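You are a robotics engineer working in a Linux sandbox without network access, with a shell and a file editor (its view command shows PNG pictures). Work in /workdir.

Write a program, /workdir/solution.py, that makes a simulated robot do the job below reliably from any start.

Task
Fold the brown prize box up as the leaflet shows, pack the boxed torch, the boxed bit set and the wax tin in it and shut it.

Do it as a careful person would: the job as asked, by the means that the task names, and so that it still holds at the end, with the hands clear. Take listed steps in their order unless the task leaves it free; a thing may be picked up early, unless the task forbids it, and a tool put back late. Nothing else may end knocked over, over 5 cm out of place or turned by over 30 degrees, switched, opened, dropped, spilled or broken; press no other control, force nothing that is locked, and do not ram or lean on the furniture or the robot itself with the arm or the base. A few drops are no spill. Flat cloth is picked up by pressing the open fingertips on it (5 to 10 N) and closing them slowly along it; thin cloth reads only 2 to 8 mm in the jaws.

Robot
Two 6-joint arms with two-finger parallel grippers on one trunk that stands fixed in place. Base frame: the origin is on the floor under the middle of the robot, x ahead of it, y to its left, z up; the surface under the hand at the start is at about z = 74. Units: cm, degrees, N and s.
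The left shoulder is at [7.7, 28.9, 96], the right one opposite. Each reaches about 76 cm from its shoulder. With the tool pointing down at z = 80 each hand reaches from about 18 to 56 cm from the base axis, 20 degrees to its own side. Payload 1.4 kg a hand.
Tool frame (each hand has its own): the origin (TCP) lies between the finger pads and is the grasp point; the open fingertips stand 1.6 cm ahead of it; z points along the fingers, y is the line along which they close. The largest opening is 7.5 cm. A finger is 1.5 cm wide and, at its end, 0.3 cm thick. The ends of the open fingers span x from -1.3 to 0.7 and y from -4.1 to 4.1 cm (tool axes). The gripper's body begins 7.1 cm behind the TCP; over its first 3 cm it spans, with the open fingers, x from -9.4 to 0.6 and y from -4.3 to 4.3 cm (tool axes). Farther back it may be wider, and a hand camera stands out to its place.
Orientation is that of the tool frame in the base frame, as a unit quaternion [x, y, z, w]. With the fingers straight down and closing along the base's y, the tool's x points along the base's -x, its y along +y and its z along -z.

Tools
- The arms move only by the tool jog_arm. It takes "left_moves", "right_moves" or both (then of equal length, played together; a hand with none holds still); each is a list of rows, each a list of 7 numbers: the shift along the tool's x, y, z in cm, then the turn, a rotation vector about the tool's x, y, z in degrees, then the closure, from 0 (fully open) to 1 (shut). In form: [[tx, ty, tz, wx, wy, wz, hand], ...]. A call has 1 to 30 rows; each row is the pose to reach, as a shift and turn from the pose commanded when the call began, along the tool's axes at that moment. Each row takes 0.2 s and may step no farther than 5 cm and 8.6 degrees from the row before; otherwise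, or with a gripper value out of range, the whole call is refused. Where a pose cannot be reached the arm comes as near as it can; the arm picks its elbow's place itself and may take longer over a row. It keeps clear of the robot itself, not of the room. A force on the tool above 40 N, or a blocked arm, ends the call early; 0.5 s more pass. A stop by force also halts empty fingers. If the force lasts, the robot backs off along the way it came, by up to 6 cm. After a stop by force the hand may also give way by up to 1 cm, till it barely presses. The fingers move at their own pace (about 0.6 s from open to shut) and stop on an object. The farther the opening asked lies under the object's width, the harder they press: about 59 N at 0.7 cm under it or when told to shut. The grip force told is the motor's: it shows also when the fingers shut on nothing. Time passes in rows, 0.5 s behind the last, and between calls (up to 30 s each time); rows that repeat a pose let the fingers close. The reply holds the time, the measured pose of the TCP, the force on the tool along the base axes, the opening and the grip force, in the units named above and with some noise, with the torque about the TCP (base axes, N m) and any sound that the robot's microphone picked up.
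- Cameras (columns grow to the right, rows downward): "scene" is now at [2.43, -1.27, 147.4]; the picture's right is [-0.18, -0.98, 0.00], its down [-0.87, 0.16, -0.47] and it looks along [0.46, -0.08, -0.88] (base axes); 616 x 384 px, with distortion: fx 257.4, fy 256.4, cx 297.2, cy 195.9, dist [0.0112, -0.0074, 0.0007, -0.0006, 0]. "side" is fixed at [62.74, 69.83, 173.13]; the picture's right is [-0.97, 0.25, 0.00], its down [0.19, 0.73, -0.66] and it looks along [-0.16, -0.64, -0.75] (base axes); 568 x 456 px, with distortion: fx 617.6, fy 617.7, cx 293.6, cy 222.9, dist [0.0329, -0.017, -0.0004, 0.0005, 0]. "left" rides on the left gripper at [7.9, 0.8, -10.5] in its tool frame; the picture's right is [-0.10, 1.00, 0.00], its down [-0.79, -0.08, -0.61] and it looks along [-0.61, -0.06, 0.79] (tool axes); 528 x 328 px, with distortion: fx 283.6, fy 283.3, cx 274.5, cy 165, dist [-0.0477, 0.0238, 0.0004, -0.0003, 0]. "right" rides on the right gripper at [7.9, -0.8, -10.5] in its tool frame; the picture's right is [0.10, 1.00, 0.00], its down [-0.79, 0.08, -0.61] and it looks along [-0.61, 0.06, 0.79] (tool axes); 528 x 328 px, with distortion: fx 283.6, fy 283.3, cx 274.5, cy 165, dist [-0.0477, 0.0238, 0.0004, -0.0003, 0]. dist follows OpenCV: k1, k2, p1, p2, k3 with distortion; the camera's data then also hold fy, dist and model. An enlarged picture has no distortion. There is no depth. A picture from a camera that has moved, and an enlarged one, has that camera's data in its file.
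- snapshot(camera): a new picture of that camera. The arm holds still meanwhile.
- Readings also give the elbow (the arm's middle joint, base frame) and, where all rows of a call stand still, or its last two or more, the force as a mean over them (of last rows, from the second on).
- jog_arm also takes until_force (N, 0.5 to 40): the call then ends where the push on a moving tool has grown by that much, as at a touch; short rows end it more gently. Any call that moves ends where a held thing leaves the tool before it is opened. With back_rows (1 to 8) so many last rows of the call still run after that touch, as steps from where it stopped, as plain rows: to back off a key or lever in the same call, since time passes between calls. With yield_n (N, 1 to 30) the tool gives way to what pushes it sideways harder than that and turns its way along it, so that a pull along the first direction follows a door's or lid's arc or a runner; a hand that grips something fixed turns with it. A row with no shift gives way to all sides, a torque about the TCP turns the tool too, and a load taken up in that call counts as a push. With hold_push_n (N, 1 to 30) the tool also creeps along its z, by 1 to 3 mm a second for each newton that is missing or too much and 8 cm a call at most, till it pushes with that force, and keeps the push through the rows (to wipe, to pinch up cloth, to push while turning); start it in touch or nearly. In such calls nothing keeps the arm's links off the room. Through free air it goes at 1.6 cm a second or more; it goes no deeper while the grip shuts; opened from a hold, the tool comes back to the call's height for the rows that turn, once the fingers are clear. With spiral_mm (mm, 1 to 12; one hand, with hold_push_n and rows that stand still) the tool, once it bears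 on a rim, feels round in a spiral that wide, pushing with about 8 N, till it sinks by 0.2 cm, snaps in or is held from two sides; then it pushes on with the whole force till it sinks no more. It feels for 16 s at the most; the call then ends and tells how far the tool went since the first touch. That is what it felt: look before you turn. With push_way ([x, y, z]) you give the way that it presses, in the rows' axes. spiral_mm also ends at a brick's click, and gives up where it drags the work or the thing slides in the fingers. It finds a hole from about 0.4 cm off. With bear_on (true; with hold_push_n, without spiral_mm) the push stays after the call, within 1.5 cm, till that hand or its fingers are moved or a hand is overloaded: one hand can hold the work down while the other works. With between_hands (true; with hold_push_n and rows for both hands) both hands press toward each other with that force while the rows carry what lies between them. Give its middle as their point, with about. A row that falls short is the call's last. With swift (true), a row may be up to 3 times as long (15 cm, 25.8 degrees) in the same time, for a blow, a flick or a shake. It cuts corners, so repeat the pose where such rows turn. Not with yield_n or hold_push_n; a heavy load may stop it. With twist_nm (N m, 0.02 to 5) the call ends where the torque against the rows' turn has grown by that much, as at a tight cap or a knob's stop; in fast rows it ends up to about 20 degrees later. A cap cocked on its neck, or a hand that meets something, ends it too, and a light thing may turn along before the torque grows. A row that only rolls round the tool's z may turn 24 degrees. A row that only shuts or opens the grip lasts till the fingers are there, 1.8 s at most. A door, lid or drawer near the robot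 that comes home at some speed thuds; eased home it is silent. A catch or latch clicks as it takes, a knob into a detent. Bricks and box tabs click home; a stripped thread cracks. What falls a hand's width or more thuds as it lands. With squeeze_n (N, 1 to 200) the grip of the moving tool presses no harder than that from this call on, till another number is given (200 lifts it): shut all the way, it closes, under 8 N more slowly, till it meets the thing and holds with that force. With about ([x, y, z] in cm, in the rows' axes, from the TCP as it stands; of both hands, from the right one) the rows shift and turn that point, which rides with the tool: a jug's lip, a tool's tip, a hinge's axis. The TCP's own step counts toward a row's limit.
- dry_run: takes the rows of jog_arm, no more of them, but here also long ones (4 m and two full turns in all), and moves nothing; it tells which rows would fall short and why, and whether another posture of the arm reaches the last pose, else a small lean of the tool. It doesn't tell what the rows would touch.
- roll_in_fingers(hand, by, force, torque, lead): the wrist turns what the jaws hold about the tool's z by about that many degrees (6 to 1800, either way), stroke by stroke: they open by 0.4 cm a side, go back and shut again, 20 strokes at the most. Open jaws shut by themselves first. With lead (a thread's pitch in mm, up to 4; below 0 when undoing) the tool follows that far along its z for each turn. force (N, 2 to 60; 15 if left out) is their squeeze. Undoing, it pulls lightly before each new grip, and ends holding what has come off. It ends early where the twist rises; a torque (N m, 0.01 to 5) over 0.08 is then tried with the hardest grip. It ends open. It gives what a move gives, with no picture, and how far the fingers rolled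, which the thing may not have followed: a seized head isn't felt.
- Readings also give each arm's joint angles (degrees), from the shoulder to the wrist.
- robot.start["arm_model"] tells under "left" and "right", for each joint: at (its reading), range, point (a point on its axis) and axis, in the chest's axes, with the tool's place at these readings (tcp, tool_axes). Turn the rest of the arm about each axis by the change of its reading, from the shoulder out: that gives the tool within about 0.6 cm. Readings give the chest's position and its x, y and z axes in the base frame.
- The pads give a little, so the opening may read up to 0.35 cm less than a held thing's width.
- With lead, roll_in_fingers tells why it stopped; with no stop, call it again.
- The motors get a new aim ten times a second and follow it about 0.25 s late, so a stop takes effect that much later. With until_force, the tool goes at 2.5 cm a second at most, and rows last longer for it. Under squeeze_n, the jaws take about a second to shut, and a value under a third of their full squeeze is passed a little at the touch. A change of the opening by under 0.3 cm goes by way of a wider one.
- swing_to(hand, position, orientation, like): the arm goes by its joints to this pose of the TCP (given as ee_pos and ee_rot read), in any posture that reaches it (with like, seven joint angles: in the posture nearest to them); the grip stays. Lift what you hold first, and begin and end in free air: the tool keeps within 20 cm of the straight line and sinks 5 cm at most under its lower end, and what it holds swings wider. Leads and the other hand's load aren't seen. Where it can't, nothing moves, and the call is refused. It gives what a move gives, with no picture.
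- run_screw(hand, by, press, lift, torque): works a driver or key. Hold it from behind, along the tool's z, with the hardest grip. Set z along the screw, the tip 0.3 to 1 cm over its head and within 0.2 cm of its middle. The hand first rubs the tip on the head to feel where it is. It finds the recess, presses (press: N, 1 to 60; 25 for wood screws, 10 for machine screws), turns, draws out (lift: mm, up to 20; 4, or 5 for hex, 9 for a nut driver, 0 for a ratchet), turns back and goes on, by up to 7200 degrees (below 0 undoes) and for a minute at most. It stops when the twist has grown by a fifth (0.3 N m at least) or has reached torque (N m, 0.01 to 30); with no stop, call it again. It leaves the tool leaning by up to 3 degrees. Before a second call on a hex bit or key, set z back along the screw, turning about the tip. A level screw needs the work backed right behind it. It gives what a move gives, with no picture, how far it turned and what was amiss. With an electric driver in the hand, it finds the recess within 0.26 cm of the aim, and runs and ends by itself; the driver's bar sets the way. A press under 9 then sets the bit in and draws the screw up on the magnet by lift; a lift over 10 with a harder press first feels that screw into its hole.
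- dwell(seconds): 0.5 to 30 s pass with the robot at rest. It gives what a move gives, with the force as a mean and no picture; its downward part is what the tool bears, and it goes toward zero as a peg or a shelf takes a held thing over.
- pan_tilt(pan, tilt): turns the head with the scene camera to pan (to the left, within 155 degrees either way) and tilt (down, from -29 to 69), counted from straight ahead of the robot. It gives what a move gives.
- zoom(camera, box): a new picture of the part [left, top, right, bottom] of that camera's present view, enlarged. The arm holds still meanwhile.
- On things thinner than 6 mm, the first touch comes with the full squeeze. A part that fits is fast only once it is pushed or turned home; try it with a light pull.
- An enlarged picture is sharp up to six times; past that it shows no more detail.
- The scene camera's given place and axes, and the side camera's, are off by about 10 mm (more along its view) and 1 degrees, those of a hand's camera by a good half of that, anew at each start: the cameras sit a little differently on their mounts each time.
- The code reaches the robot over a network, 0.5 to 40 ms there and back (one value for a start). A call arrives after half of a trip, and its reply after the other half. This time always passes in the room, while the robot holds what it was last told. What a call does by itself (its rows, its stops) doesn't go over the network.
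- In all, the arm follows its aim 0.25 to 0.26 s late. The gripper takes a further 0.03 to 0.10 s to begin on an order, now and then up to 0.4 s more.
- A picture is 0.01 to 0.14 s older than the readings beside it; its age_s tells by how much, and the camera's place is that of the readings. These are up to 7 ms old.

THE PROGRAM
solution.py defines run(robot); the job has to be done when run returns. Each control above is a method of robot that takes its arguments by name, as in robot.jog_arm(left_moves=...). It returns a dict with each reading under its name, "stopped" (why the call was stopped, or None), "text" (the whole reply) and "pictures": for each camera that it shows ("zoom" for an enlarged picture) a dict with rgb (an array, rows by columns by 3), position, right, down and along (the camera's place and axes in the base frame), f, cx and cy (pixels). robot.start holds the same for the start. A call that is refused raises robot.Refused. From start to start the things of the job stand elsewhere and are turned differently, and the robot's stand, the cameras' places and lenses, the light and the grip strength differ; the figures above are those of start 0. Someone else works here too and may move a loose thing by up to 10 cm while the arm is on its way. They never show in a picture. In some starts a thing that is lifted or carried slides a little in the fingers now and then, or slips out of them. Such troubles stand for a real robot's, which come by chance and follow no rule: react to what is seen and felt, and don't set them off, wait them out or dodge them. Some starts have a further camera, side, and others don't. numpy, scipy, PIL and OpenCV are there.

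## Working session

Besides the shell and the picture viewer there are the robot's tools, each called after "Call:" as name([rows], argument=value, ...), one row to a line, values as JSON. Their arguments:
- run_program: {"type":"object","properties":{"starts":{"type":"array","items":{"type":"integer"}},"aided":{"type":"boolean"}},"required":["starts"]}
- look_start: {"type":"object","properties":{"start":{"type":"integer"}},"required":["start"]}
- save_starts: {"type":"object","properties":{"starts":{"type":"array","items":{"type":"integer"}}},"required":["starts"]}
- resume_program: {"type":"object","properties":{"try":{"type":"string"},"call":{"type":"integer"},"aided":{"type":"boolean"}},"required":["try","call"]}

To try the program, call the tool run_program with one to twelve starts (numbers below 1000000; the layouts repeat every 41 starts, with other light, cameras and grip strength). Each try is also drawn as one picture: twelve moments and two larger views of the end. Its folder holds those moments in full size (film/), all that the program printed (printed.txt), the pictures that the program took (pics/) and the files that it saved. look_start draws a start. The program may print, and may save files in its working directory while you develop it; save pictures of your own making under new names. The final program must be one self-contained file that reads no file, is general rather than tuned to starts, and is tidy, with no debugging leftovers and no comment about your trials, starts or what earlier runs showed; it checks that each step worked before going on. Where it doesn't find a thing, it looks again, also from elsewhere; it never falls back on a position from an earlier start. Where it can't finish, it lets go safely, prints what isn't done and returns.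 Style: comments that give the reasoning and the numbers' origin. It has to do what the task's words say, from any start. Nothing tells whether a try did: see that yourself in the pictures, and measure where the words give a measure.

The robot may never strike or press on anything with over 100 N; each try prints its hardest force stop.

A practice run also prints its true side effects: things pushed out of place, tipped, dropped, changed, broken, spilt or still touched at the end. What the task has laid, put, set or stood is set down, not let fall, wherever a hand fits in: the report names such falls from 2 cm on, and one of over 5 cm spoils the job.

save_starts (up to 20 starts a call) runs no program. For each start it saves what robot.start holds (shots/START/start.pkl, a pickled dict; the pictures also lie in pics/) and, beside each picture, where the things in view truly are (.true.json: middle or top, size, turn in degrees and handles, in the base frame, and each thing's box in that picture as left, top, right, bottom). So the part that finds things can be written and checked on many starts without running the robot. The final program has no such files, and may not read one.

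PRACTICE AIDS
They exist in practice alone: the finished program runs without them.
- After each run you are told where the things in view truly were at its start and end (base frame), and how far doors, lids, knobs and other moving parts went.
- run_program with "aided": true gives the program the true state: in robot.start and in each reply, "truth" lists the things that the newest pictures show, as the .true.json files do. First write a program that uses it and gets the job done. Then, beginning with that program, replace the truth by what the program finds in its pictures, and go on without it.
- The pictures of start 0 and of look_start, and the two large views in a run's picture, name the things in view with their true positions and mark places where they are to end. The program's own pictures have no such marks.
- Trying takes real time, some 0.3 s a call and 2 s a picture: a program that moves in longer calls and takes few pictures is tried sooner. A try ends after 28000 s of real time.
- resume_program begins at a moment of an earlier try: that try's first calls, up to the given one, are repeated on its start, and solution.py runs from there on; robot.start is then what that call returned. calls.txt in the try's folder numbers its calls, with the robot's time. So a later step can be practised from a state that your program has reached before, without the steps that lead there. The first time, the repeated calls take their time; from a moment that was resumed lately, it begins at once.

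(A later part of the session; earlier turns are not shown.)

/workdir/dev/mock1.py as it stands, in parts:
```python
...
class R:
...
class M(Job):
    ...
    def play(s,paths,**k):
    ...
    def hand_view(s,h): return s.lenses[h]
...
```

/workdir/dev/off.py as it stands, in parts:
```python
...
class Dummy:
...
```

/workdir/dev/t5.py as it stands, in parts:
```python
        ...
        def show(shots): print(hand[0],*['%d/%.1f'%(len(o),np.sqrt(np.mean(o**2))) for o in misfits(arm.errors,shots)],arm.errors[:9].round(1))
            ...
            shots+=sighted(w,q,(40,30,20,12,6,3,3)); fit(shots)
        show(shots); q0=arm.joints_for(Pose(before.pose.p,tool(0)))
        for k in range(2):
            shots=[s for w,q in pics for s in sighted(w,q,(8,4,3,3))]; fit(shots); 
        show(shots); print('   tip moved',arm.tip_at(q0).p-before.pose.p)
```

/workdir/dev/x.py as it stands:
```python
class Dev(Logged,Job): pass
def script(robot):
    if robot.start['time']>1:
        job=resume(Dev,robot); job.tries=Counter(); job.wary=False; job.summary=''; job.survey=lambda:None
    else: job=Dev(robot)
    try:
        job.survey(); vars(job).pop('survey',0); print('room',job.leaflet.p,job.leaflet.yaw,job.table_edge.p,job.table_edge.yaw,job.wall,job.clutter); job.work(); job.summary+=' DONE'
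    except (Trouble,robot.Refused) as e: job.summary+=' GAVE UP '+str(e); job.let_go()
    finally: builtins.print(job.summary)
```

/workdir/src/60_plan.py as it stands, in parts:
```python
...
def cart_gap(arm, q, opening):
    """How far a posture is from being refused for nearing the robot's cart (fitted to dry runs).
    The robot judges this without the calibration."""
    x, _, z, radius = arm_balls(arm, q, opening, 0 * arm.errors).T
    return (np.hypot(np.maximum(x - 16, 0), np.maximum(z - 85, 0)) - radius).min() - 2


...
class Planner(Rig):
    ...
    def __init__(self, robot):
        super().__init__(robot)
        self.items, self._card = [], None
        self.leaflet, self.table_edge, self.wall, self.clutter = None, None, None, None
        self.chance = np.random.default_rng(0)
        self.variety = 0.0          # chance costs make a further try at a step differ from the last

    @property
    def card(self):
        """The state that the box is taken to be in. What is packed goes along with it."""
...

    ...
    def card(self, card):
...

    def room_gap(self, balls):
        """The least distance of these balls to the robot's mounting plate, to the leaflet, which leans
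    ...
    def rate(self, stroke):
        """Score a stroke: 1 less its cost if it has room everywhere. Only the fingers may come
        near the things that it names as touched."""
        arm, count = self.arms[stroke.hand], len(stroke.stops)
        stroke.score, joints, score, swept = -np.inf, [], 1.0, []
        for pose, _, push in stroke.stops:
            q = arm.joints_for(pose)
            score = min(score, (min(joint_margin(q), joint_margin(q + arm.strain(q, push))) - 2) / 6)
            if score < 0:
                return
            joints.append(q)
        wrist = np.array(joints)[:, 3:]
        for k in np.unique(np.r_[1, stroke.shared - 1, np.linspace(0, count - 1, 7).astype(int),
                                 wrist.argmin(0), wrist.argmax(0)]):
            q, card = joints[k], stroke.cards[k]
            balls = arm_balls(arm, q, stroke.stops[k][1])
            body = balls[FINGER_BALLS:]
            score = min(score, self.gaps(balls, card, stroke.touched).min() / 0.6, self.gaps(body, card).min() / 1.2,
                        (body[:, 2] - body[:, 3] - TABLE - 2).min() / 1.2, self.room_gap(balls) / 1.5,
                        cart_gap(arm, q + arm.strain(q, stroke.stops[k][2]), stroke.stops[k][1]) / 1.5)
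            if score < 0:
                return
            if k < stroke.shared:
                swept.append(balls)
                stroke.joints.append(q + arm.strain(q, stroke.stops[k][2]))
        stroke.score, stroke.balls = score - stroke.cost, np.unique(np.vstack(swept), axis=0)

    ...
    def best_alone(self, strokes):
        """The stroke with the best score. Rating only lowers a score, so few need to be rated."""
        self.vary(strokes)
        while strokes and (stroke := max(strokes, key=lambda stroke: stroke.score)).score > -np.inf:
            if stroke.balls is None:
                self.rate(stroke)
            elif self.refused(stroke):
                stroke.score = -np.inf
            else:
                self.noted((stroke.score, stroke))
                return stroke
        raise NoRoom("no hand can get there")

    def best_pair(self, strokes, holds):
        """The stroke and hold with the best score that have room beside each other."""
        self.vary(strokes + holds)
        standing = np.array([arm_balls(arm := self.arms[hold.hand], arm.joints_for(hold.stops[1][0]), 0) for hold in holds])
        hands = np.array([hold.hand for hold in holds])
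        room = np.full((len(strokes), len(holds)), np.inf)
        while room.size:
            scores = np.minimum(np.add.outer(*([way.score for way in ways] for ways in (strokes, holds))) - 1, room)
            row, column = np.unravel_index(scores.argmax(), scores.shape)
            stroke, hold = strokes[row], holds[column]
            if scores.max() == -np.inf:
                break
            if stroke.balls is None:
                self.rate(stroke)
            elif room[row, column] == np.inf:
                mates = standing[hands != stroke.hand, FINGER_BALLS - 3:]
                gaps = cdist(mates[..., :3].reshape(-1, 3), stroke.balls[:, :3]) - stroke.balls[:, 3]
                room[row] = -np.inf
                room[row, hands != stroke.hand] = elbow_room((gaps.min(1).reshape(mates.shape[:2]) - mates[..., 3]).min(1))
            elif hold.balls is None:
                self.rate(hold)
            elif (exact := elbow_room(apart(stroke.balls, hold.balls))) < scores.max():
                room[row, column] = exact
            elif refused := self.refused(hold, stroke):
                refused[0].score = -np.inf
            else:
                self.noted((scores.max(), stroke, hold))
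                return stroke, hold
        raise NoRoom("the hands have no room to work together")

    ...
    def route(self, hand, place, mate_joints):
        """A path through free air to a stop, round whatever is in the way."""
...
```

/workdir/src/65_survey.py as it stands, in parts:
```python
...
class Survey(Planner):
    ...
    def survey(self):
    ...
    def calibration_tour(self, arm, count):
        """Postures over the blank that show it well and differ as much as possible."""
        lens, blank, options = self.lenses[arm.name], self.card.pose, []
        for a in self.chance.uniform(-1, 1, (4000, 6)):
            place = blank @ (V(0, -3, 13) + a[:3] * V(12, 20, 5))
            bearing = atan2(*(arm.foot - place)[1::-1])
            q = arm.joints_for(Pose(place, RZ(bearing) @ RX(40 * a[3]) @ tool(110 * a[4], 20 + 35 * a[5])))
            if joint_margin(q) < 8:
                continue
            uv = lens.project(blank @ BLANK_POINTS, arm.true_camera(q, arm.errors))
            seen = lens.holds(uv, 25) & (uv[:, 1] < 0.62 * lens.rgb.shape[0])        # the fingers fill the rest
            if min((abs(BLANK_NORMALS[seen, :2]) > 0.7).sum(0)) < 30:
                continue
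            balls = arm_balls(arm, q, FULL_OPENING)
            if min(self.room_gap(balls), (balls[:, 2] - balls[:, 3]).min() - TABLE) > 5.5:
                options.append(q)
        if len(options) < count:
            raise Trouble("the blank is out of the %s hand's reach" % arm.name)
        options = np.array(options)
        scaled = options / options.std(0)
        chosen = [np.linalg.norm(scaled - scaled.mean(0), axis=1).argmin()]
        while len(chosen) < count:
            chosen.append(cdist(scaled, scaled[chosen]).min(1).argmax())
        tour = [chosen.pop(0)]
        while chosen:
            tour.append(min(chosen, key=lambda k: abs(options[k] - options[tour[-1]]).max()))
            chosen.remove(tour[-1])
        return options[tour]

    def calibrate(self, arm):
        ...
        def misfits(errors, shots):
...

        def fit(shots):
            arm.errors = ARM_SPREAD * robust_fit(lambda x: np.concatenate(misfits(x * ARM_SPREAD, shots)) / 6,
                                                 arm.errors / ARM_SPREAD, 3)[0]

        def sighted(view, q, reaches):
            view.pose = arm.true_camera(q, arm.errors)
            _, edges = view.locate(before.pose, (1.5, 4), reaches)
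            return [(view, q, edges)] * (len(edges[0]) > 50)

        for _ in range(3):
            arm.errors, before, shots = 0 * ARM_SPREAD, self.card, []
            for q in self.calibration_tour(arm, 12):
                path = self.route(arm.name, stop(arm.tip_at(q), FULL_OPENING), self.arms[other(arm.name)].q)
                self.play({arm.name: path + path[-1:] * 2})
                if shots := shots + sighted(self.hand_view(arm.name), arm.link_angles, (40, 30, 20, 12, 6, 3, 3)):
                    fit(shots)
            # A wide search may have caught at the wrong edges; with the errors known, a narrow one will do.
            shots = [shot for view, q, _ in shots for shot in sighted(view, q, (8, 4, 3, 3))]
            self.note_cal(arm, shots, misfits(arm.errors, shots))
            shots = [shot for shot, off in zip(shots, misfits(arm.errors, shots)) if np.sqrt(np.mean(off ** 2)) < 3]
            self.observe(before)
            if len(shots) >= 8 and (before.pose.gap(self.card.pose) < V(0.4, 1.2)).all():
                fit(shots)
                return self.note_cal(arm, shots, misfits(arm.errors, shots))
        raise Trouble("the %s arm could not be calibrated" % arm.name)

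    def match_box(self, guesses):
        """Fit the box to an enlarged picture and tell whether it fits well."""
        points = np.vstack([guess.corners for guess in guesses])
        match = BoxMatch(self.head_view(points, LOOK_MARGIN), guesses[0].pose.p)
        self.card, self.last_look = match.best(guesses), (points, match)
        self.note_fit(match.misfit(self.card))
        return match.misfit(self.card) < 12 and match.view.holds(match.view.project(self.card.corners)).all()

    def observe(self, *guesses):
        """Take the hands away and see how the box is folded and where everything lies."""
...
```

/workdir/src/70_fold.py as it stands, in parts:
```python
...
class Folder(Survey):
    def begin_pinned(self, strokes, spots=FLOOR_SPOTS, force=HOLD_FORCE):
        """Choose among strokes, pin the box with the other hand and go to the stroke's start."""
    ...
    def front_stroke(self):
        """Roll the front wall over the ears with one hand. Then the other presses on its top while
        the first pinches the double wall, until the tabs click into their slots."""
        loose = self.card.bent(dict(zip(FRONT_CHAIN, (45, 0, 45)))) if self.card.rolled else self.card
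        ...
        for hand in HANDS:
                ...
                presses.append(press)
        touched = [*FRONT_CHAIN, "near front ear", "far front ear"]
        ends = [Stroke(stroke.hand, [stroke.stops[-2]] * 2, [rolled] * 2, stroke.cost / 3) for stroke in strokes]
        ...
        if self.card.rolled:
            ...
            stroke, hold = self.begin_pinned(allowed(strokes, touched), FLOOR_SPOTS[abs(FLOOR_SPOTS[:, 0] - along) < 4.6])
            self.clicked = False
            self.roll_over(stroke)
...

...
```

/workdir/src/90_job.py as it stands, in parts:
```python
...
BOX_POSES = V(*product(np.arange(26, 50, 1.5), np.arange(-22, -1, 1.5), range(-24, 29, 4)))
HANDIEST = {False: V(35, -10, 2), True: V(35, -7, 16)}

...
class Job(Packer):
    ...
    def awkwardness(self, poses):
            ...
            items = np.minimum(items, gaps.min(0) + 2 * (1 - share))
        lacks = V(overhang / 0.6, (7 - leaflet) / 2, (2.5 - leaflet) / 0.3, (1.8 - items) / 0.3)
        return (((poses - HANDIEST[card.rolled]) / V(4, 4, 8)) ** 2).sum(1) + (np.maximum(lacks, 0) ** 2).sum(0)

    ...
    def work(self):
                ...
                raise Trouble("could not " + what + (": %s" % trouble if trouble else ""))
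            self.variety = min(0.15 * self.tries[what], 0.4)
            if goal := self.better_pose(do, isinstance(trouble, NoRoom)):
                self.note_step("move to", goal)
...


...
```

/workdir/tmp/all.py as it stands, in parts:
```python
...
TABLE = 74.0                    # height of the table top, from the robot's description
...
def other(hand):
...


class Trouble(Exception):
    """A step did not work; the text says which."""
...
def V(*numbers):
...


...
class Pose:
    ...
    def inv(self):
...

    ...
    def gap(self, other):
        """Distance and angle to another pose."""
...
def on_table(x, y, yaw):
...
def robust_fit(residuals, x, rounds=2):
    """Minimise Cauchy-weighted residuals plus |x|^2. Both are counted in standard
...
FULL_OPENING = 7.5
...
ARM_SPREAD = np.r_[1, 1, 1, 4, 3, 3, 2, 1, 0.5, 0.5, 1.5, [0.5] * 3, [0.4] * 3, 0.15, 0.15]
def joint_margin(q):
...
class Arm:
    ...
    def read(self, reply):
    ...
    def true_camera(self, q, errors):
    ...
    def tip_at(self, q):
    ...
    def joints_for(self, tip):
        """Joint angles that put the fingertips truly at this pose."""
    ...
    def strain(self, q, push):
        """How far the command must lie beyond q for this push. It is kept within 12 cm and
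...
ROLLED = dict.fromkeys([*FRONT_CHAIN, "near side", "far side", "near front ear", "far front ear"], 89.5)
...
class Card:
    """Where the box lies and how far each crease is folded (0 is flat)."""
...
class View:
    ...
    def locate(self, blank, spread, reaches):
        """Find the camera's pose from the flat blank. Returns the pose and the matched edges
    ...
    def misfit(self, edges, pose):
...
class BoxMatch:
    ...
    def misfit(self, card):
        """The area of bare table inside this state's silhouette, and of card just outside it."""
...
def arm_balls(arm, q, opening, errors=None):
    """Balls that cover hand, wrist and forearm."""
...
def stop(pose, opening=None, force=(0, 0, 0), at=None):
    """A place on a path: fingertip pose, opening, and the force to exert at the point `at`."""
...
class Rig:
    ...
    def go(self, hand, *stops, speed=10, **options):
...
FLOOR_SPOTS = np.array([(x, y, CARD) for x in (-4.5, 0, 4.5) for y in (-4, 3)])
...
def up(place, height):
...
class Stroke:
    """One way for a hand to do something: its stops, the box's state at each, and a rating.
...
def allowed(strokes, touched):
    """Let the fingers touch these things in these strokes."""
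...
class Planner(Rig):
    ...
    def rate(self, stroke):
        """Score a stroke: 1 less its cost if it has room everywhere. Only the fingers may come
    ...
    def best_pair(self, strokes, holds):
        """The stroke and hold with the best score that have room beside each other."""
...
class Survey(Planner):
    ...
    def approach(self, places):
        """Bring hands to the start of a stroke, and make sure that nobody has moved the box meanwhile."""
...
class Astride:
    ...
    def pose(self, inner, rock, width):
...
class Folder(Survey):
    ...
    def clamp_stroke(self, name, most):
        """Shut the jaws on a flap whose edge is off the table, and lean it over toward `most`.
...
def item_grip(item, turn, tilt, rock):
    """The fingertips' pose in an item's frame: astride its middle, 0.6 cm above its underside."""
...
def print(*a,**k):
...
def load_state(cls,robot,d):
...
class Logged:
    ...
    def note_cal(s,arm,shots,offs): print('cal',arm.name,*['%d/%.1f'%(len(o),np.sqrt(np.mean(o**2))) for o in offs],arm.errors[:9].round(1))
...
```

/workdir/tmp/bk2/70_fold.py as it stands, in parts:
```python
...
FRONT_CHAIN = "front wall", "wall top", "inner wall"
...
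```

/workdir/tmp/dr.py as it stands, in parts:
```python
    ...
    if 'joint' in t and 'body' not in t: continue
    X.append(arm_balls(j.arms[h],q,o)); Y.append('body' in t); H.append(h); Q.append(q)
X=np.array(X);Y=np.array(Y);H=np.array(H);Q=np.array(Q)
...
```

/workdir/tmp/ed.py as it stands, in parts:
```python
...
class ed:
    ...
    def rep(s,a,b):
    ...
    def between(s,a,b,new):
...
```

View /workdir/tmp/m.png

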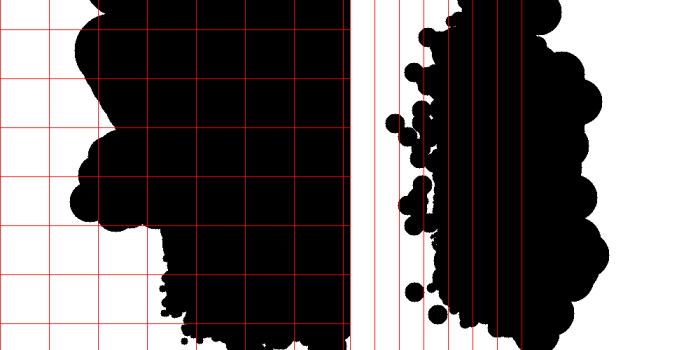

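```bash
cd /workdir && python - <<'EOF'
s=open('dev/t5.py').read()
s=s.replace("show(shots); q0","q0").replace("show(shots); print('   tip moved',arm.tip_at(q0).p-before.pose.p)","""for (w,q),v in zip(pics,Vs):
            w.pose=arm.true_camera(q,arm.errors); P,e=w.locate(before.pose,(1.5,4),(40,30,20,12,6,3,3)); o=w.misfit(e,w.pose)
            a=load_state(Job,Dummy(),S[v['n']]).arms[hand]
            dq=robust_fit(lambda x:w.misfit(e,arm.true_camera(q+x,arm.errors))/3,np.zeros(6),3)[0]
            if np.sqrt(np.mean(o**2))>1.9: print(hand[0],v['n'],len(o),'%.1f'%np.sqrt(np.mean(o**2)),q.round(),'dq',dq.round(1),'aim-q',(a.aim-q).round(1))""")
open('dev/t6.py','w').write(s)
EOF
OMP_NUM_THREADS=1 python dev/t6.py 068_start7 068_start1 2>&1 | cut -c1-220
```

```text
l 11 118 9.9 [-20.  72.  33.  69. -35. -50.] dq [-0.2  0.3  0.7  0.8  0.1 -0.4] aim-q [-0.1  0.3 -1.2  0.7  0.1 -0.2]
l 13 103 18.1 [ -64.   57.   49.   53.   27. -102.] dq [ 0.2 -0.6 -1.4 -1.3 -0.4  0.4] aim-q [ 0.1  0.   0.4  0.3 -0.  -0. ]
l 30 68 2.0 [-47.  74.  34.  73.  39.  81.] dq [ 0.2  0.2 -0.1 -0.3  0.2 -0.1] aim-q [-0.1 -0.1 -0.4 -0.   0.2  0.3]
r 51 67 7.5 [ -3.   9. 163. -42.  38.   3.] dq [ 0.1  0.   0.1 -0.1  0.3  0.2] aim-q [ 0.1 -0.6 -0.  -0.3 -0.2  0.2]
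r 53 55 2.4 [ 41.  22. 136. -33. -15.  87.] dq [ 0.   0.2  0.1  0.  -0.3  0. ] aim-q [ 0.  -0.2 -0.1 -0.  -0.  -0.3]
r 59 84 12.8 [23. 69. 35. 77. 39. 65.] dq [-0.2 -0.7 -1.  -1.1 -0.1 -0.2] aim-q [-0.2 -0.7  1.6 -1.7  0.2  0.3]
r 61 70 2.0 [ 31.  56.  37.  72. -34.  94.] dq [-0.1  0.1  0.3  0.   0.2 -0.2] aim-q [ 0.   0.1 -0.8  1.5  0.1  0. ]
l 9 153 2.1 [-34.  36.  85.  31.  -6.  -6.] dq [ 0.   0.3 -0.2 -0.6 -0.3  0.3] aim-q [ 0.   0.1 -0.  -0.3  0.2  0. ]
l 19 53 15.2 [-22.  70.  30.  71. -34.  78.] dq [ 0.5  0.6 -0.8 -1.9 -0.6  0.5] aim-q [ 0.  -3.4  2.1 -2.7 -0.2  0. ]
l 21 97 2.2 [-21.  61.  36.  79.   0. -65.] dq [ 0.  -0.1  0.2  0.3  0.  -0.2] aim-q [ 0.1  0.8 -0.8 -0.1 -0.2 -0.1]
l 23 120 11.5 [ -5.  52.  73.  39. -40. -91.] dq [-0.3  0.4  0.9  0.7  0.3  0.5] aim-q [ 0.1  0.2 -2.4  0.1 -0.   0.1]
```

```bash
cd /workdir && sed -i 's/arm_balls(j.arms\[h\],q,o)/arm_balls(j.arms[h],q,7.5)/' tmp/dr.py && export OMP_NUM_THREADS=1 && python tmp/dr.py >/dev/null 2>&1; python tmp/dr3.py 2>&1 | cut -c1-300
```

```text
[15.37 83.49 79.81  1.73  1.36  1.34 -2.69  0.22  3.47] 79 24 [0.3  0.37 0.44 0.55 0.75 1.66] [-0.64 -0.57 -0.54 -0.53 -0.38 -0.29]
[15.35 83.61 60.    1.61  1.31  1.69  0.93  0.61  1.06] 86 29 [0.38 0.45 0.47 0.63 0.86 1.74] [-1.62 -1.45 -0.74 -0.59 -0.59 -0.42]
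[15.38 83.66 60.    1.57  1.25  1.77  0.88  0.72  1.5 ] 86 29 [0.4  0.42 0.44 0.65 0.85 1.76] [-1.62 -1.45 -0.74 -0.59 -0.59 -0.42]
[15.37 83.72 60.    1.57  1.21  1.6  -2.69  0.58  1.5 ] 86 29 [0.4  0.4  0.45 0.7  0.85 1.81] [-1.61 -1.44 -0.72 -0.6  -0.57 -0.41]
```

```bash
cd /workdir && PYTHONPATH=tmp python - <<'EOF'
from ed import ed
with ed('src/60_plan.py') as f:
    f.rep("np.maximum(x - 16, 0), np.maximum(z - 85, 0)) - radius).min() - 2","np.maximum(x - 15.4, 0), np.maximum(z - 83.6, 0)) - radius).min() - 2")
    f.rep('''cart_gap(arm, q + arm.strain(q, stroke.stops[k][2]), stroke.stops[k][1]) / 1.5)''','''cart_gap(arm, strained, widest) / 1.2)''')
    f.rep('''            q, card = joints[k], stroke.cards[k]
            balls = arm_balls(arm, q, stroke.stops[k][1])
''','''            q, card, (_, opening, push) = joints[k], stroke.cards[k], stroke.stops[k]
            balls, strained = arm_balls(arm, q, opening), q + arm.strain(q, push)
''')
    f.rep("stroke.joints.append(q + arm.strain(q, stroke.stops[k][2]))","stroke.joints.append(strained)")
    f.rep("        wrist = np.array(joints)[:, 3:]\n","        wrist, widest = np.array(joints)[:, 3:], max(place[1] for place in stroke.stops)\n")
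with ed('src/65_survey.py') as f:
    f.between('''        def sighted(view''','''    def match_box''','''        for _ in range(3):
            arm.errors, before, shots = 0 * ARM_SPREAD, self.card, []
            for q in self.calibration_tour(arm, 12):
                path = self.route(arm.name, stop(arm.tip_at(q), FULL_OPENING), self.arms[other(arm.name)].q)
                self.play({arm.name: path + path[-1:] * 5})         # pictures lag the readings, so the arm must be at rest
                view = self.hand_view(arm.name)
                _, edges = view.locate(before.pose, (1.5, 4), (40, 30, 20, 12, 6, 3, 3))
                if len(edges[0]) > 50:
                    shots.append((view, arm.link_angles, edges))
                    fit(shots)
            self.note_cal(arm, shots, misfits(arm.errors, shots))
            shots = [shot for shot, off in zip(shots, misfits(arm.errors, shots)) if np.sqrt(np.mean(off ** 2)) < 3]
            self.observe(before)
            if len(shots) >= 8 and (before.pose.gap(self.card.pose) < V(0.4, 1.2)).all():
                return fit(shots)
        raise Trouble("the %s arm could not be calibrated" % arm.name)

''')
    f.rep("if min(self.room_gap(balls), (balls[:, 2] - balls[:, 3]).min() - TABLE) > 5.5:","if min(self.room_gap(balls), cart_gap(arm, q, FULL_OPENING) + 4, (balls[:, 2] - balls[:, 3]).min() - TABLE) > 5.5:")
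EOF
export OMP_NUM_THREADS=1; (python dev/mock1.py 2 14 > tmp/m1.txt 2>&1 &  python dev/mock1.py 16 7 > tmp/m2.txt 2>&1; wait); cat tmp/m1.txt tmp/m2.txt | cut -c1-400
cat > tmp/far.py <<'EOF'
import sys;sys.path.insert(0,'/workdir/dev')
from mock1 import *
j=M(R(17)); j.log=''; j.survey(); it=j.items[0]; print(it.pose.p,it.pose.yaw,j.leaflet.p,j.clutter)
a=j.arms['left']
for turn,tilt,rock in product((0,180),(0,-15,15,-30,30,42,-42),(0,-12,12,-24,24)):
    q=a.joints_for(it.pose@item_grip(it,turn,tilt,rock))
    if joint_margin(q)>0: print(turn,tilt,rock,round(joint_margin(q)),round(j.room_gap(arm_balls(a,q,5.4)),1))
EOF
python tmp/far.py
```

```text
Traceback (most recent call last):
  File "/workdir/dev/mock1.py", line 36, in <module>
    try: j.survey(); j.work()
                     ~~~~~~^^
  File "/workdir/tmp/all.py", line 2132, in work
    trouble = self.attempt(do, outcome)
  File "/workdir/tmp/all.py", line 2111, in attempt
    do()
    ~~^^
  File "/workdir/tmp/all.py", line 1716, in front_stroke
    self.roll_over(stroke)
    ~~~~~~~~~~~~~~^^^^^^^^
  File "/workdir/tmp/all.py", line 1726, in roll_over
    self.go(hand, *stroke.stops[2:-7], speed=3)
    ~~~~~~~^^^^^^^^^^^^^^^^^^^^^^^^^^^^^^^^^^^^
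  File "/workdir/tmp/all.py", line 903, in go
    self.run({hand: self.line(hand, stops, speed)}, **options)
    ~~~~~~~~^^^^^^^^^^^^^^^^^^^^^^^^^^^^^^^^^^^^^^^^^^^^^^^^^^
  File "/workdir/tmp/all.py", line 898, in run
    why = self.play(paths, **options)
  File "/workdir/dev/mock1.py", line 11, in play
    if min(joint_margin(q) for path in paths.values() for q, *_ in path) < 1.0: raise Trouble("a pose is out of reach")
       ~~~^^^^^^^^^^^^^^^^^^^^^^^^^^^^^^^^^^^^^^^^^^^^^^^^^^^^^^^^^^^^^^
ValueError: min() iterable argument is empty
16 e23 (36,-10,4)l10 roFWr2!the_hands_ha (34,-10,4)l10 roFWl1l9 (34,-7,12)l10 T682 cpu43
Traceback (most recent call last):
  File "/workdir/dev/mock1.py", line 36, in <module>
    try: j.survey(); j.work()
                     ~~~~~~^^
  File "/workdir/tmp/all.py", line 2132, in work
    trouble = self.attempt(do, outcome)
  File "/workdir/tmp/all.py", line 2111, in attempt
    do()
    ~~^^
  File "/workdir/tmp/all.py", line 1716, in front_stroke
    self.roll_over(stroke)
    ~~~~~~~~~~~~~~^^^^^^^^
  File "/workdir/tmp/all.py", line 1726, in roll_over
    self.go(hand, *stroke.stops[2:-7], speed=3)
    ~~~~~~~^^^^^^^^^^^^^^^^^^^^^^^^^^^^^^^^^^^^
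  File "/workdir/tmp/all.py", line 903, in go
    self.run({hand: self.line(hand, stops, speed)}, **options)
    ~~~~~~~~^^^^^^^^^^^^^^^^^^^^^^^^^^^^^^^^^^^^^^^^^^^^^^^^^^
  File "/workdir/tmp/all.py", line 898, in run
    why = self.play(paths, **options)
  File "/workdir/dev/mock1.py", line 11, in play
    if min(joint_margin(q) for path in paths.values() for q, *_ in path) < 1.0: raise Trouble("a pose is out of reach")
       ~~~^^^^^^^^^^^^^^^^^^^^^^^^^^^^^^^^^^^^^^^^^^^^^^^^^^^^^^^^^^^^^^
ValueError: min() iterable argument is empty
[66.4 14.8 75.3] -32.0 [58.85 10.5  74.  ] 23.942755734272854
180 30 -12 16 -3.6
180 30 -24 27 -4.1
180 42 0 38 -0.8
180 42 -12 46 -2.5
180 42 12 29 -0.8
180 42 -24 51 -2.0
180 42 24 15 -0.8
```

```bash
cd /workdir && PYTHONPATH=tmp python - <<'EOF'
from ed import ed
with ed('src/60_plan.py') as f:
    f.rep("cart_gap(arm, strained, widest) / 1.2","cart_gap(arm, strained, widest) / 0.5")
EOF
cat > dev/feas3.py <<'EOF'
"""score map of a step over box poses: feas3.py START STEP"""
import sys;sys.path.insert(0,'/workdir/dev')
from mock1 import *
j=M(R(sys.argv[1])); j.log=''; j.survey(); j.items=[]; j.wary=False
U={n:78 for n in ('near side','far side','near front ear','far front ear')}; RB={**U,**ROLLED,'near back ear':78,'far back ear':78}; W={**RB,'near wing':70,'far wing':70,'lid flap':77}
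ST=dict(roll=({**U,'front wall':46,'wall top':4,'inner wall':46},j.front_stroke),crease=(U,j.crease_stroke),ns=({'near side':19},lambda:j.clamp_stroke('near side',142)),fs=({'near side':77,'far side':19},lambda:j.clamp_stroke('far side',142)),
  shut=({**W,'back wall':48,'lid':7},j.shut_stroke),back=({**W,'back wall':18,'lid':4},j.back_stroke),nw=({**RB,'near wing':18},lambda:j.clamp_stroke('near wing',135)))
ang,do=ST[sys.argv[2]]; print(j.leaflet.p)
for y,yaw in eval(sys.argv[4]):
    out=[]
    for x in eval(sys.argv[3]):
        for a in j.arms.values(): a.aim=a.q=a.parked.copy(); a.push=np.zeros(6)
        j.card=Card(on_table(x,y,yaw),ang); j.log=''
        try: do()
        except Trouble as e: j.log+='!'+str(e).split()[-3 if 'free' in str(e) else 3]
        out.append('%-12s'%j.log)
    print('%4d%4d'%(y,yaw),*out,flush=True)
EOF
export OMP_NUM_THREADS=1; (python dev/feas3.py 16 roll "range(32,43,2)" "product([-10],(-12,-6,0,6,12))" > tmp/m1.txt 2>&1 & python dev/feas3.py 16 roll "range(32,43,2)" "product([-7,-13],(-6,0,6))" > tmp/m2.txt 2>&1; wait); cat tmp/m1.txt tmp/m2.txt
```

```text
[56.67  5.1  74.  ]
 -10 -12 r2!no        r4!no        l6l9         l7l8         l7l8         l7l9        
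 -10  -6 r0!no        l2l9         l6l9         l7l8         l8l8         l8l8        
 -10   0 r-2!no       l0l9!out     l6l9         r5!no        l7l8         l7l8        
 -10   6 !no          l3!no        l4!no        l4!no        r7!no        r6!no       
 -10  12 !no          l3l8         l6l1         l6l5         r6!no        r7!no       
[56.67  5.1  74.  ]
  -7  -6 r1!no        l2l9         l6l9         l7l8         l8l8         r6!no       
  -7   0 l-3l8        r0!no        r4!no        l5l9         r7!no        r6!no       
  -7   6 !no          l2l9!out     r2!no        r6!no        r7!no        r6!no       
 -13  -6 r1!no        r2!no        l5l9         l7l8         l8l8         l7l8        
 -13   0 r-1!no       r0!no        l4l9         r5!no        l7l8         l7l8        
 -13   6 !no          l5!no        l6!no        r5!no        l6l7         l7l6        
```

```bash
cd /workdir && PYTHONPATH=tmp python - <<'EOF'
from ed import ed
with ed('src/70_fold.py') as f:
    f.between('''        touched = [*FRONT_CHAIN, "near front ear", "far front ear"]''','''            self.clicked = False''','''        touched, ends = [*FRONT_CHAIN, "near front ear", "far front ear"], []
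        for stroke in allowed(strokes, touched):
            self.rate(stroke)
        for pinch in (stroke.stops[-2] for stroke in strokes):
            # Having rolled the wall, the hand may lean another way to make room for the other.
            if leading := [stroke for stroke in strokes if stroke.score > -np.inf and (stroke.stops[-2][0].gap(pinch[0]) < V(1, 85)).all()]:
                best = max(leading, key=lambda stroke: stroke.score)
                lean = best.stops[-2][0].gap(pinch[0])[1]
                ends.append(Stroke(best.hand, [pinch, pinch, up(pinch, 8)], [rolled] * 3, 1 - best.score + lean / 300,
                                   [stroke for stroke in leading if stroke.hand == best.hand], shared=2))
        end, press = self.best_pair(allowed(ends, touched), allowed(presses, touched))
        hand, pinch = end.hand, end.stops[0][0]
        if self.card.rolled:
            self.approach({hand: up(stop(pinch, 3.5), 6)})
            self.go(hand, pinch)
        else:
            along = (self.card.pose.inv() @ pinch.p)[0]
            stroke, hold = self.begin_pinned(end.detail, FLOOR_SPOTS[abs(FLOOR_SPOTS[:, 0] - along) < 4.6])
''')
    f.rep("for pinch in (stroke.stops[-2] for stroke in strokes):","for pinch in (stroke.stops[-2] for stroke in strokes if stroke.hand == \"left\"):")
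EOF
export OMP_NUM_THREADS=1; (python dev/feas3.py 16 roll "range(32,45,2)" "product([-10],(-12,-6,0,6,12))" > tmp/m1.txt 2>&1 & for s in ns fs crease; do python dev/feas3.py 16 $s "range(32,45,2)" "product([-10],(-8,0,8))"; done > tmp/m2.txt 2>&1; wait); cat tmp/m1.txt tmp/m2.txt
```

```text
[56.67  5.1  74.  ]
 -10 -12 !no          l2l9         l6l9         l6l8         l7l9         l7l9         l6l8        
 -10  -6 l-6l7        l2l9         l6l9         l6l8         l8l8         l8l8         l6l8        
 -10   0 l-9l7        l-3l8        l6l9         l5l9         l7l8         l7l8         l6l7        
 -10   6 !no          l0l7         l1l9         l4l8         l6l8         l6l8         l5l7        
 -10  12 !no          l2l8         l1l9         l4l8         l5l7         l6l8         l4l8        
[56.67  5.1  74.  ]
 -10  -8 !get         r-3          r4           r5           r5           r3           r3          
 -10   0 !get         !get         r3           r4           r3           r3           r2          
 -10   8 !get         r-8          r4           l5           l5           l3           r2          
[56.67  5.1  74.  ]
 -10  -8 r8           r8           r7           r6           r5           r-6          !get        
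 -10   0 r8           r7           r7           r6           r4           !get         !get        
 -10   8 r8           r8           r7           r6           r6           !get         !get        
[56.67  5.1  74.  ]
 -10  -8 l8           l8           l8           l8           l8           l8           l7          
 -10   0 l8           l8           l8           l8           l8           l7           l7          
 -10   8 l8           l8           l8           l6           l6           l6           l6          
```

```bash
cd /workdir && export OMP_NUM_THREADS=1; (python dev/feas3.py 16 shut "range(32,45,2)" "product([-7],(8,14,20,26))" > tmp/m1.txt 2>&1 & for s in nw back; do python dev/feas3.py 16 $s "range(32,45,2)" "product([-7],(8,16,24))"; done > tmp/m2.txt 2>&1; wait); cat tmp/m1.txt tmp/m2.txt
```

```text
[56.67  5.1  74.  ]
  -7   8 r4r8l8r8     r5r9l8r8     r4r9l8r8     r4r9l6r8     r3r9l6r8     r-4r9l6r8    r-19r8l7r7  
  -7  14 r5r9l8r8     r6r9l8r8     r6r9l8r8     r6r8l7r8     r6r8l7r8     r2r8l7r7     !no         
  -7  20 r7r9l8r8     r7r8l8r8     r7r8l8r8     r6r8l8r8     r6r8l7r8     r4r6l7r7     r-4r5l6r7   
  -7  26 r7r8l8r8     r7r8l8r8     r7r8l8r8     r7r5l8r8     r6r5l8r7     r6r5l7r6     r-1r5l6r6   
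[56.67  5.1  74.  ]
  -7   8 r6           r8           r6           r6           r6           r4           r4          
  -7  16 r8           r6           r6           r5           r4           r4           r3          
  -7  24 r6           r6           r6           r4           r4           r4           r3          
[56.67  5.1  74.  ]
  -7   8 r4           r5           r6           r6           r5           r5           r5          
  -7  16 r2           r2           r2           r2           r3           r3           r2          
  -7  24 r3           r3           r3           r2           r2           r2           r2          
```

```bash
cd /workdir && PYTHONPATH=tmp python - <<'EOF'
from ed import ed
with ed('src/90_job.py') as f:
    f.rep("HANDIEST = {False: V(35, -10, 2), True: V(35, -7, 16)}","HANDIEST = {False: V(38, -10, -3), True: V(35.5, -7, 14)}")
    f.rep("(7 - leaflet) / 2","(5.5 - leaflet) / 2")
    f.rep("""            self.variety = min(0.15 * self.tries[what], 0.4)
""","""            self.variety, self.demand = min(0.15 * self.tries[what], 0.4), 0 if rounds[what] < 2 else -2
""")
with ed('src/60_plan.py') as f:
    f.rep("""differ from the last
""","""differ from the last
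        self.demand = 0             # rather than do with a lower score than this, the box is moved
""")
    f.rep("key=lambda stroke: stroke.score)).score > -np.inf:","key=lambda stroke: stroke.score)).score > self.demand:")
    f.rep("if scores.max() == -np.inf:","if scores.max() <= self.demand:")
EOF
export OMP_NUM_THREADS=1; (python dev/mock1.py 2 14 > tmp/m1.txt 2>&1 &  python dev/mock1.py 1 7 > tmp/m2.txt 2>&1; wait); cat tmp/m1.txt tmp/m2.txt | cut -c1-400; ./build.sh dev/x.py
```

```text
2 e18 beFWr1 shLr2r9l8r7 T644 cpu42
14 e23 (34,-7,8)l10 T657 cpu40
1 e33 (47,-10,-4)l10 beNSr2 (41,-10,-4)l10 (41,-7,16)l10 T678 cpu36
7 e27 (41,-10,-4)l10 (35,-7,16)l10 T678 cpu37
```

Call:
run_program(starts=[7,2], aided=true)

```text
start 7: the program crashed; ended at 303 s after 170 calls; force stops 0; side effects: prize is still touched; picture: runs/070_start7/film.png
truly, at the start (base frame, cm): brown prize box middle [43.5, -7.5, 74.1], turned -177.0 degrees; boxed torch middle [53.2, 10.6, 75.3], turned -22.0 degrees; brown prize box inside top [43.5, -7.6, 74.3], turned -177.0 degrees; boxed bit set middle [38.7, 13.6, 75.0], turned -152.0 degrees; wax tin middle [57.6, 19.9, 75.0], turned -107.0 degrees; brown prize box right side middle [32.8, -8.0, 74.1], turned to 0.0 degrees (shut 90.0, open 0.0); brown prize box right front ear middle [32.3, 1.9, 74.1], turned to -0.0 degrees (shut 90.0, open 0.0); brown prize box right back ear middle [33.2, -17.6, 74.1], turned to 0.0 degrees (shut 90.0, open 0.0); brown prize box front wall middle [43.0, 2.3, 74.1], turned to -0.0 degrees (shut 90.0, open 0.0); brown prize box wall top middle [42.9, 4.6, 74.1], turned to 0.0 degrees (shut 90.0, open 0.0); brown prize box back wall middle [43.9, -17.2, 74.1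], turned to -0.0 degrees (shut 90.0, open 0.0); brown prize box inner wall middle [42.8, 7.0, 74.1], turned to 0.0 degrees (shut 90.0, open 0.0); brown prize box right lid wing middle [34.6, -27.1, 74.1], turned to 0.0 degrees (shut 90.0, open 0.0); brown prize box left side middle [54.2, -7.0, 74.1], turned to 0.0 degrees (shut 90.0, open 0.0); brown prize box lid middle [44.4, -26.4, 74.1], turned to 0.0 degrees (shut 90.0, open 0.0); brown prize box left front ear middle [53.7, 2.9, 74.1], turned to -0.0 degrees (shut 90.0, open 0.0)
truly, at the end (base frame, cm): brown prize box middle [41.4, -9.6, 74.1], turned 177.0 degrees; boxed torch middle [53.2, 10.6, 75.3], turned -22.0 degrees; brown prize box inside top [41.4, -9.7, 74.3], turned 177.0 degrees; boxed bit set middle [38.7, 13.6, 75.0], turned -152.0 degrees; wax tin middle [57.6, 19.9, 75.0], turned -107.0 degrees; brown prize box right side middle [32.3, -9.2, 76.1], turned to 75.7 degrees (shut 90.0, open 0.0); brown prize box right back ear middle [31.8, -18.8, 76.1], turned to 0.1 degrees (shut 90.0, open 0.0); brown prize box right front ear middle [32.7, 0.7, 76.1], turned to -0.4 degrees (shut 90.0, open 0.0); brown prize box front wall middle [41.9, 0.1, 74.2], turned to 0.1 degrees (shut 90.0, open 0.0); brown prize box back wall middle [41.0, -19.3, 74.1], turned to 0.1 degrees (shut 90.0, open 0.0); brown prize box wall top middle [42.0, 2.5, 74.2], turned to 0.0 degrees (shut 90.0, open 0.0); brown prize box inner wall middle [42.1, 4.9, 74.2], turned to 0.0 degrees (shut 90.0, open 0.0); brown prize box left side middle [52.1, -10.1, 74.6], turned to 12.2 degrees (shut 90.0, open 0.0); brown prize box right lid wing middle [30.8, -28.3, 74.2], turned to 0.4 degrees (shut 90.0, open 0.0); brown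 prize box lid middle [40.5, -28.5, 74.2], turned to -0.1 degrees (shut 90.0, open 0.0); brown prize box left back ear middle [51.6, -19.7, 74.6], turned to 0.5 degrees (shut 90.0, open 0.0)
truly, parts that move: brown prize box right side turns from 90 (shut) to 0 (open) degrees: 0 at the start, 0 to 133.2 on the way, 75.7 at the end; brown prize box right front ear turns from 90 (shut) to 0 (open) degrees: -0 at the start, -0.5 to 0.1 on the way, -0.4 at the end; brown prize box right back ear turns from 90 (shut) to 0 (open) degrees: 0 at the start, 0 to 0.2 on the way, 0.1 at the end; brown prize box front wall turns from 90 (shut) to 0 (open) degrees: -0 at the start, -0 to 0.8 on the way, 0.1 at the end; brown prize box wall top turns from 90 (shut) to 0 (open) degrees: 0 at the start, 0 to 0 on the way, 0 at the end; brown prize box back wall turns from 90 (shut) to 0 (open) degrees: -0 at the start, -0.4 to 0.3 on the way, 0.1 at the end; brown prize box inner wall turns from 90 (shut) to 0 (open) degrees: 0 at the start, 0 to 0 on the way, 0 at the end; brown prize box right lid wing turns from 90 (shut) to 0 (open) degrees: 0 at the start, 0 to 0.4 on the way, 0.4 at the end
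solution.py:1542: RuntimeWarning: invalid value encountered in arcsin
  slant = np.degrees(np.arcsin(sin(angle - SEATED) + inside / length * (sin(rock) - sin(SEATED))))
 mo liNS beNS mo liFS mo liNS
end call 170 t 303.1 cpu 21
Traceback (most recent call last):
  File "solution.py", line 2229, in run
    try: script(robot)
         ~~~~~~^^^^^^^
  File "solution.py", line 2307, in script
    job.survey(); vars(job).pop('survey',0); print('room',job.leaflet.p,job.leaflet.yaw,job.table_edge.p,job.table_edge.yaw,job.wall,job.clutter); job.work(); job.summary+=' DONE'
                                                                                                                                                   ~~~~~~~~^^
  File "solution.py", line 2140, in work
    trouble = self.attempt(do, outcome)
  File "solution.py", line 2119, in attempt
    do()
    ~~^^
  File "solution.py", line 2073, in <lambda>
    return "lift the " + name, {name: 24}, lambda: self.lift_stroke(name, [9 if angle < 4 else 14] + [14] * (lifts - 1))
                                                   ~~~~~~~~~~~~~~~~^^^^^^^^^^^^^^^^^^^^^^^^^^^^^^^^^^^^^^^^^^^^^^^^^^^^^
  File "solution.py", line 1543, in lift_stroke
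    self.go(hand, at(rock, max(seated * cos(rock) + length * cos(slant), narrow), press, narrow, share * (rock < 0)),
    ~~~~~~~^^^^^^^^^^^^^^^^^^^^^^^^^^^^^^^^^^^^^^^^^^^^^^^^^^^^^^^^^^^^^^^^^^^^^^^^^^^^^^^^^^^^^^^^^^^^^^^^^^^^^^^^^^
  File "solution.py", line 903, in go
    self.run({hand: self.line(hand, stops, speed)}, **options)
                    ~~~~~~~~~^^^^^^^^^^^^^^^^^^^^
  File "solution.py", line 874, in line
    rows = int(max(distance / min(0.2 * speed, 3), angle / min(6, 1.5 * speed),
           ~~~^^^^^^^^^^^^^^^^^^^^^^^^^^^^^^^^^^^^^^^^^^^^^^^^^^^^^^^^^^^^^^^^^
ValueError: cannot convert float NaN to integer

start 2: the program ran to its end; ended at 1210 s after 767 calls; force stops 3, the hardest at 40 N; side effects: none; picture: runs/070_start2/film.png
truly, at the start (base frame, cm): brown prize box middle [36.6, -7.3, 74.1], turned -177.0 degrees; boxed torch middle [52.9, 19.3, 75.3], turned 51.0 degrees; brown prize box inside top [36.6, -7.4, 74.3], turned -177.0 degrees; boxed bit set middle [33.6, 14.9, 75.0], turned 17.0 degrees; wax tin middle [23.4, 13.2, 75.0], turned -109.0 degrees; brown prize box right side middle [25.9, -7.8, 74.1], turned to 0.0 degrees (shut 90.0, open 0.0); brown prize box right front ear middle [25.4, 2.0, 74.1], turned to -0.0 degrees (shut 90.0, open 0.0); brown prize box front wall middle [36.1, 2.5, 74.1], turned to -0.0 degrees (shut 90.0, open 0.0); brown prize box wall top middle [36.0, 4.8, 74.1], turned to 0.0 degrees (shut 90.0, open 0.0); brown prize box right back ear middle [26.5, -17.5, 74.1], turned to 0.0 degrees (shut 90.0, open 0.0); steel ball middle [32.3, 32.0, 75.9], turned -90.0 degrees; brown prize box inner wall middle [35.9, 7.2, 74.1], turned to 0.0 degrees (shut 90.0, open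 0.0); teal cell middle [36.5, 33.8, 75.7], turned -90.0 degrees; brown prize box back wall middle [37.2, -17.0, 74.1], turned to -0.0 degrees (shut 90.0, open 0.0); steel ball middle [32.3, 36.0, 75.9], turned -90.0 degrees; steel ball middle [32.3, 40.0, 75.9], turned -90.0 degrees
truly, at the end (base frame, cm): brown prize box middle [37.7, -8.2, 74.1], turned 174.0 degrees; boxed torch middle [52.9, 19.3, 75.3], turned 51.0 degrees; brown prize box inside top [37.6, -8.3, 74.3], turned 174.0 degrees; boxed bit set middle [33.6, 14.9, 75.0], turned 17.0 degrees; wax tin middle [23.4, 13.2, 75.0], turned -109.0 degrees; steel ball middle [32.3, 36.0, 75.9], turned -90.0 degrees; steel ball middle [32.3, 40.0, 75.9], turned -90.0 degrees; steel ball middle [32.3, 32.0, 75.9], turned -90.0 degrees; thumb nut middle [25.2, 39.5, 74.6], turned -90.0 degrees; steel ball middle [32.3, 44.0, 75.9], turned -90.0 degrees; teal cell middle [36.5, 33.8, 75.7], turned -90.0 degrees; thumb nut middle [25.2, 45.5, 74.6], turned -90.0 degrees; brown prize box lid flap middle [34.8, -35.7, 74.2], turned to 0.4 degrees (shut 90.0, open 0.0); teal cell middle [36.5, 42.2, 75.7], turned -90.0 degrees; brown prize box right lid wing middle [26.0, -26.3, 74.2], turned to 0.4 degrees (shut 90.0, open 0.0); control board middle [41.4, 38.0, 76.8], turned -90.0 degrees
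truly, parts that move: brown prize box right side turns from 90 (shut) to 0 (open) degrees: 0 at the start, 0 to 137.4 on the way, 79.2 at the end; brown prize box right front ear turns from 90 (shut) to 0 (open) degrees: -0 at the start, -4 to 144.2 on the way, 77.6 at the end; brown prize box front wall turns from 90 (shut) to 0 (open) degrees: -0 at the start, -2.8 to 92.2 on the way, 44.3 at the end; brown prize box wall top turns from 90 (shut) to 0 (open) degrees: 0 at the start, -0.2 to 74.6 on the way, 40.1 at the end; brown prize box right back ear turns from 90 (shut) to 0 (open) degrees: 0 at the start, -4.1 to 0.2 on the way, -0.6 at the end; brown prize box inner wall turns from 90 (shut) to 0 (open) degrees: 0 at the start, 0 to 123.8 on the way, 71.9 at the end; brown prize box back wall turns from 90 (shut) to 0 (open) degrees: -0 at the start, -1.6 to 2.2 on the way, 0.1 at the end; brown prize box right lid wing turns from 90 (shut) to 0 (open) degrees: 0 at the start, 0 to 0.5 on the way, 0.4 at the end
 mo!M liNS mo!M beNS mo!M liFS mo liFS beFS mo beNFE beNFE beNFE beFFE beFFE beFFE crIW crIW crIW crIW roFW mo roFW!N mo roFW!T roFW roFW roFW mo roFW!T GAVE UP could not roll the front wall: a move was stopped (stopped in row 2 (left hand): the arm was blocked (hand on something outside); the commanded pose is now the measured one)
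end call 767 t 1208.6 cpu 110
```

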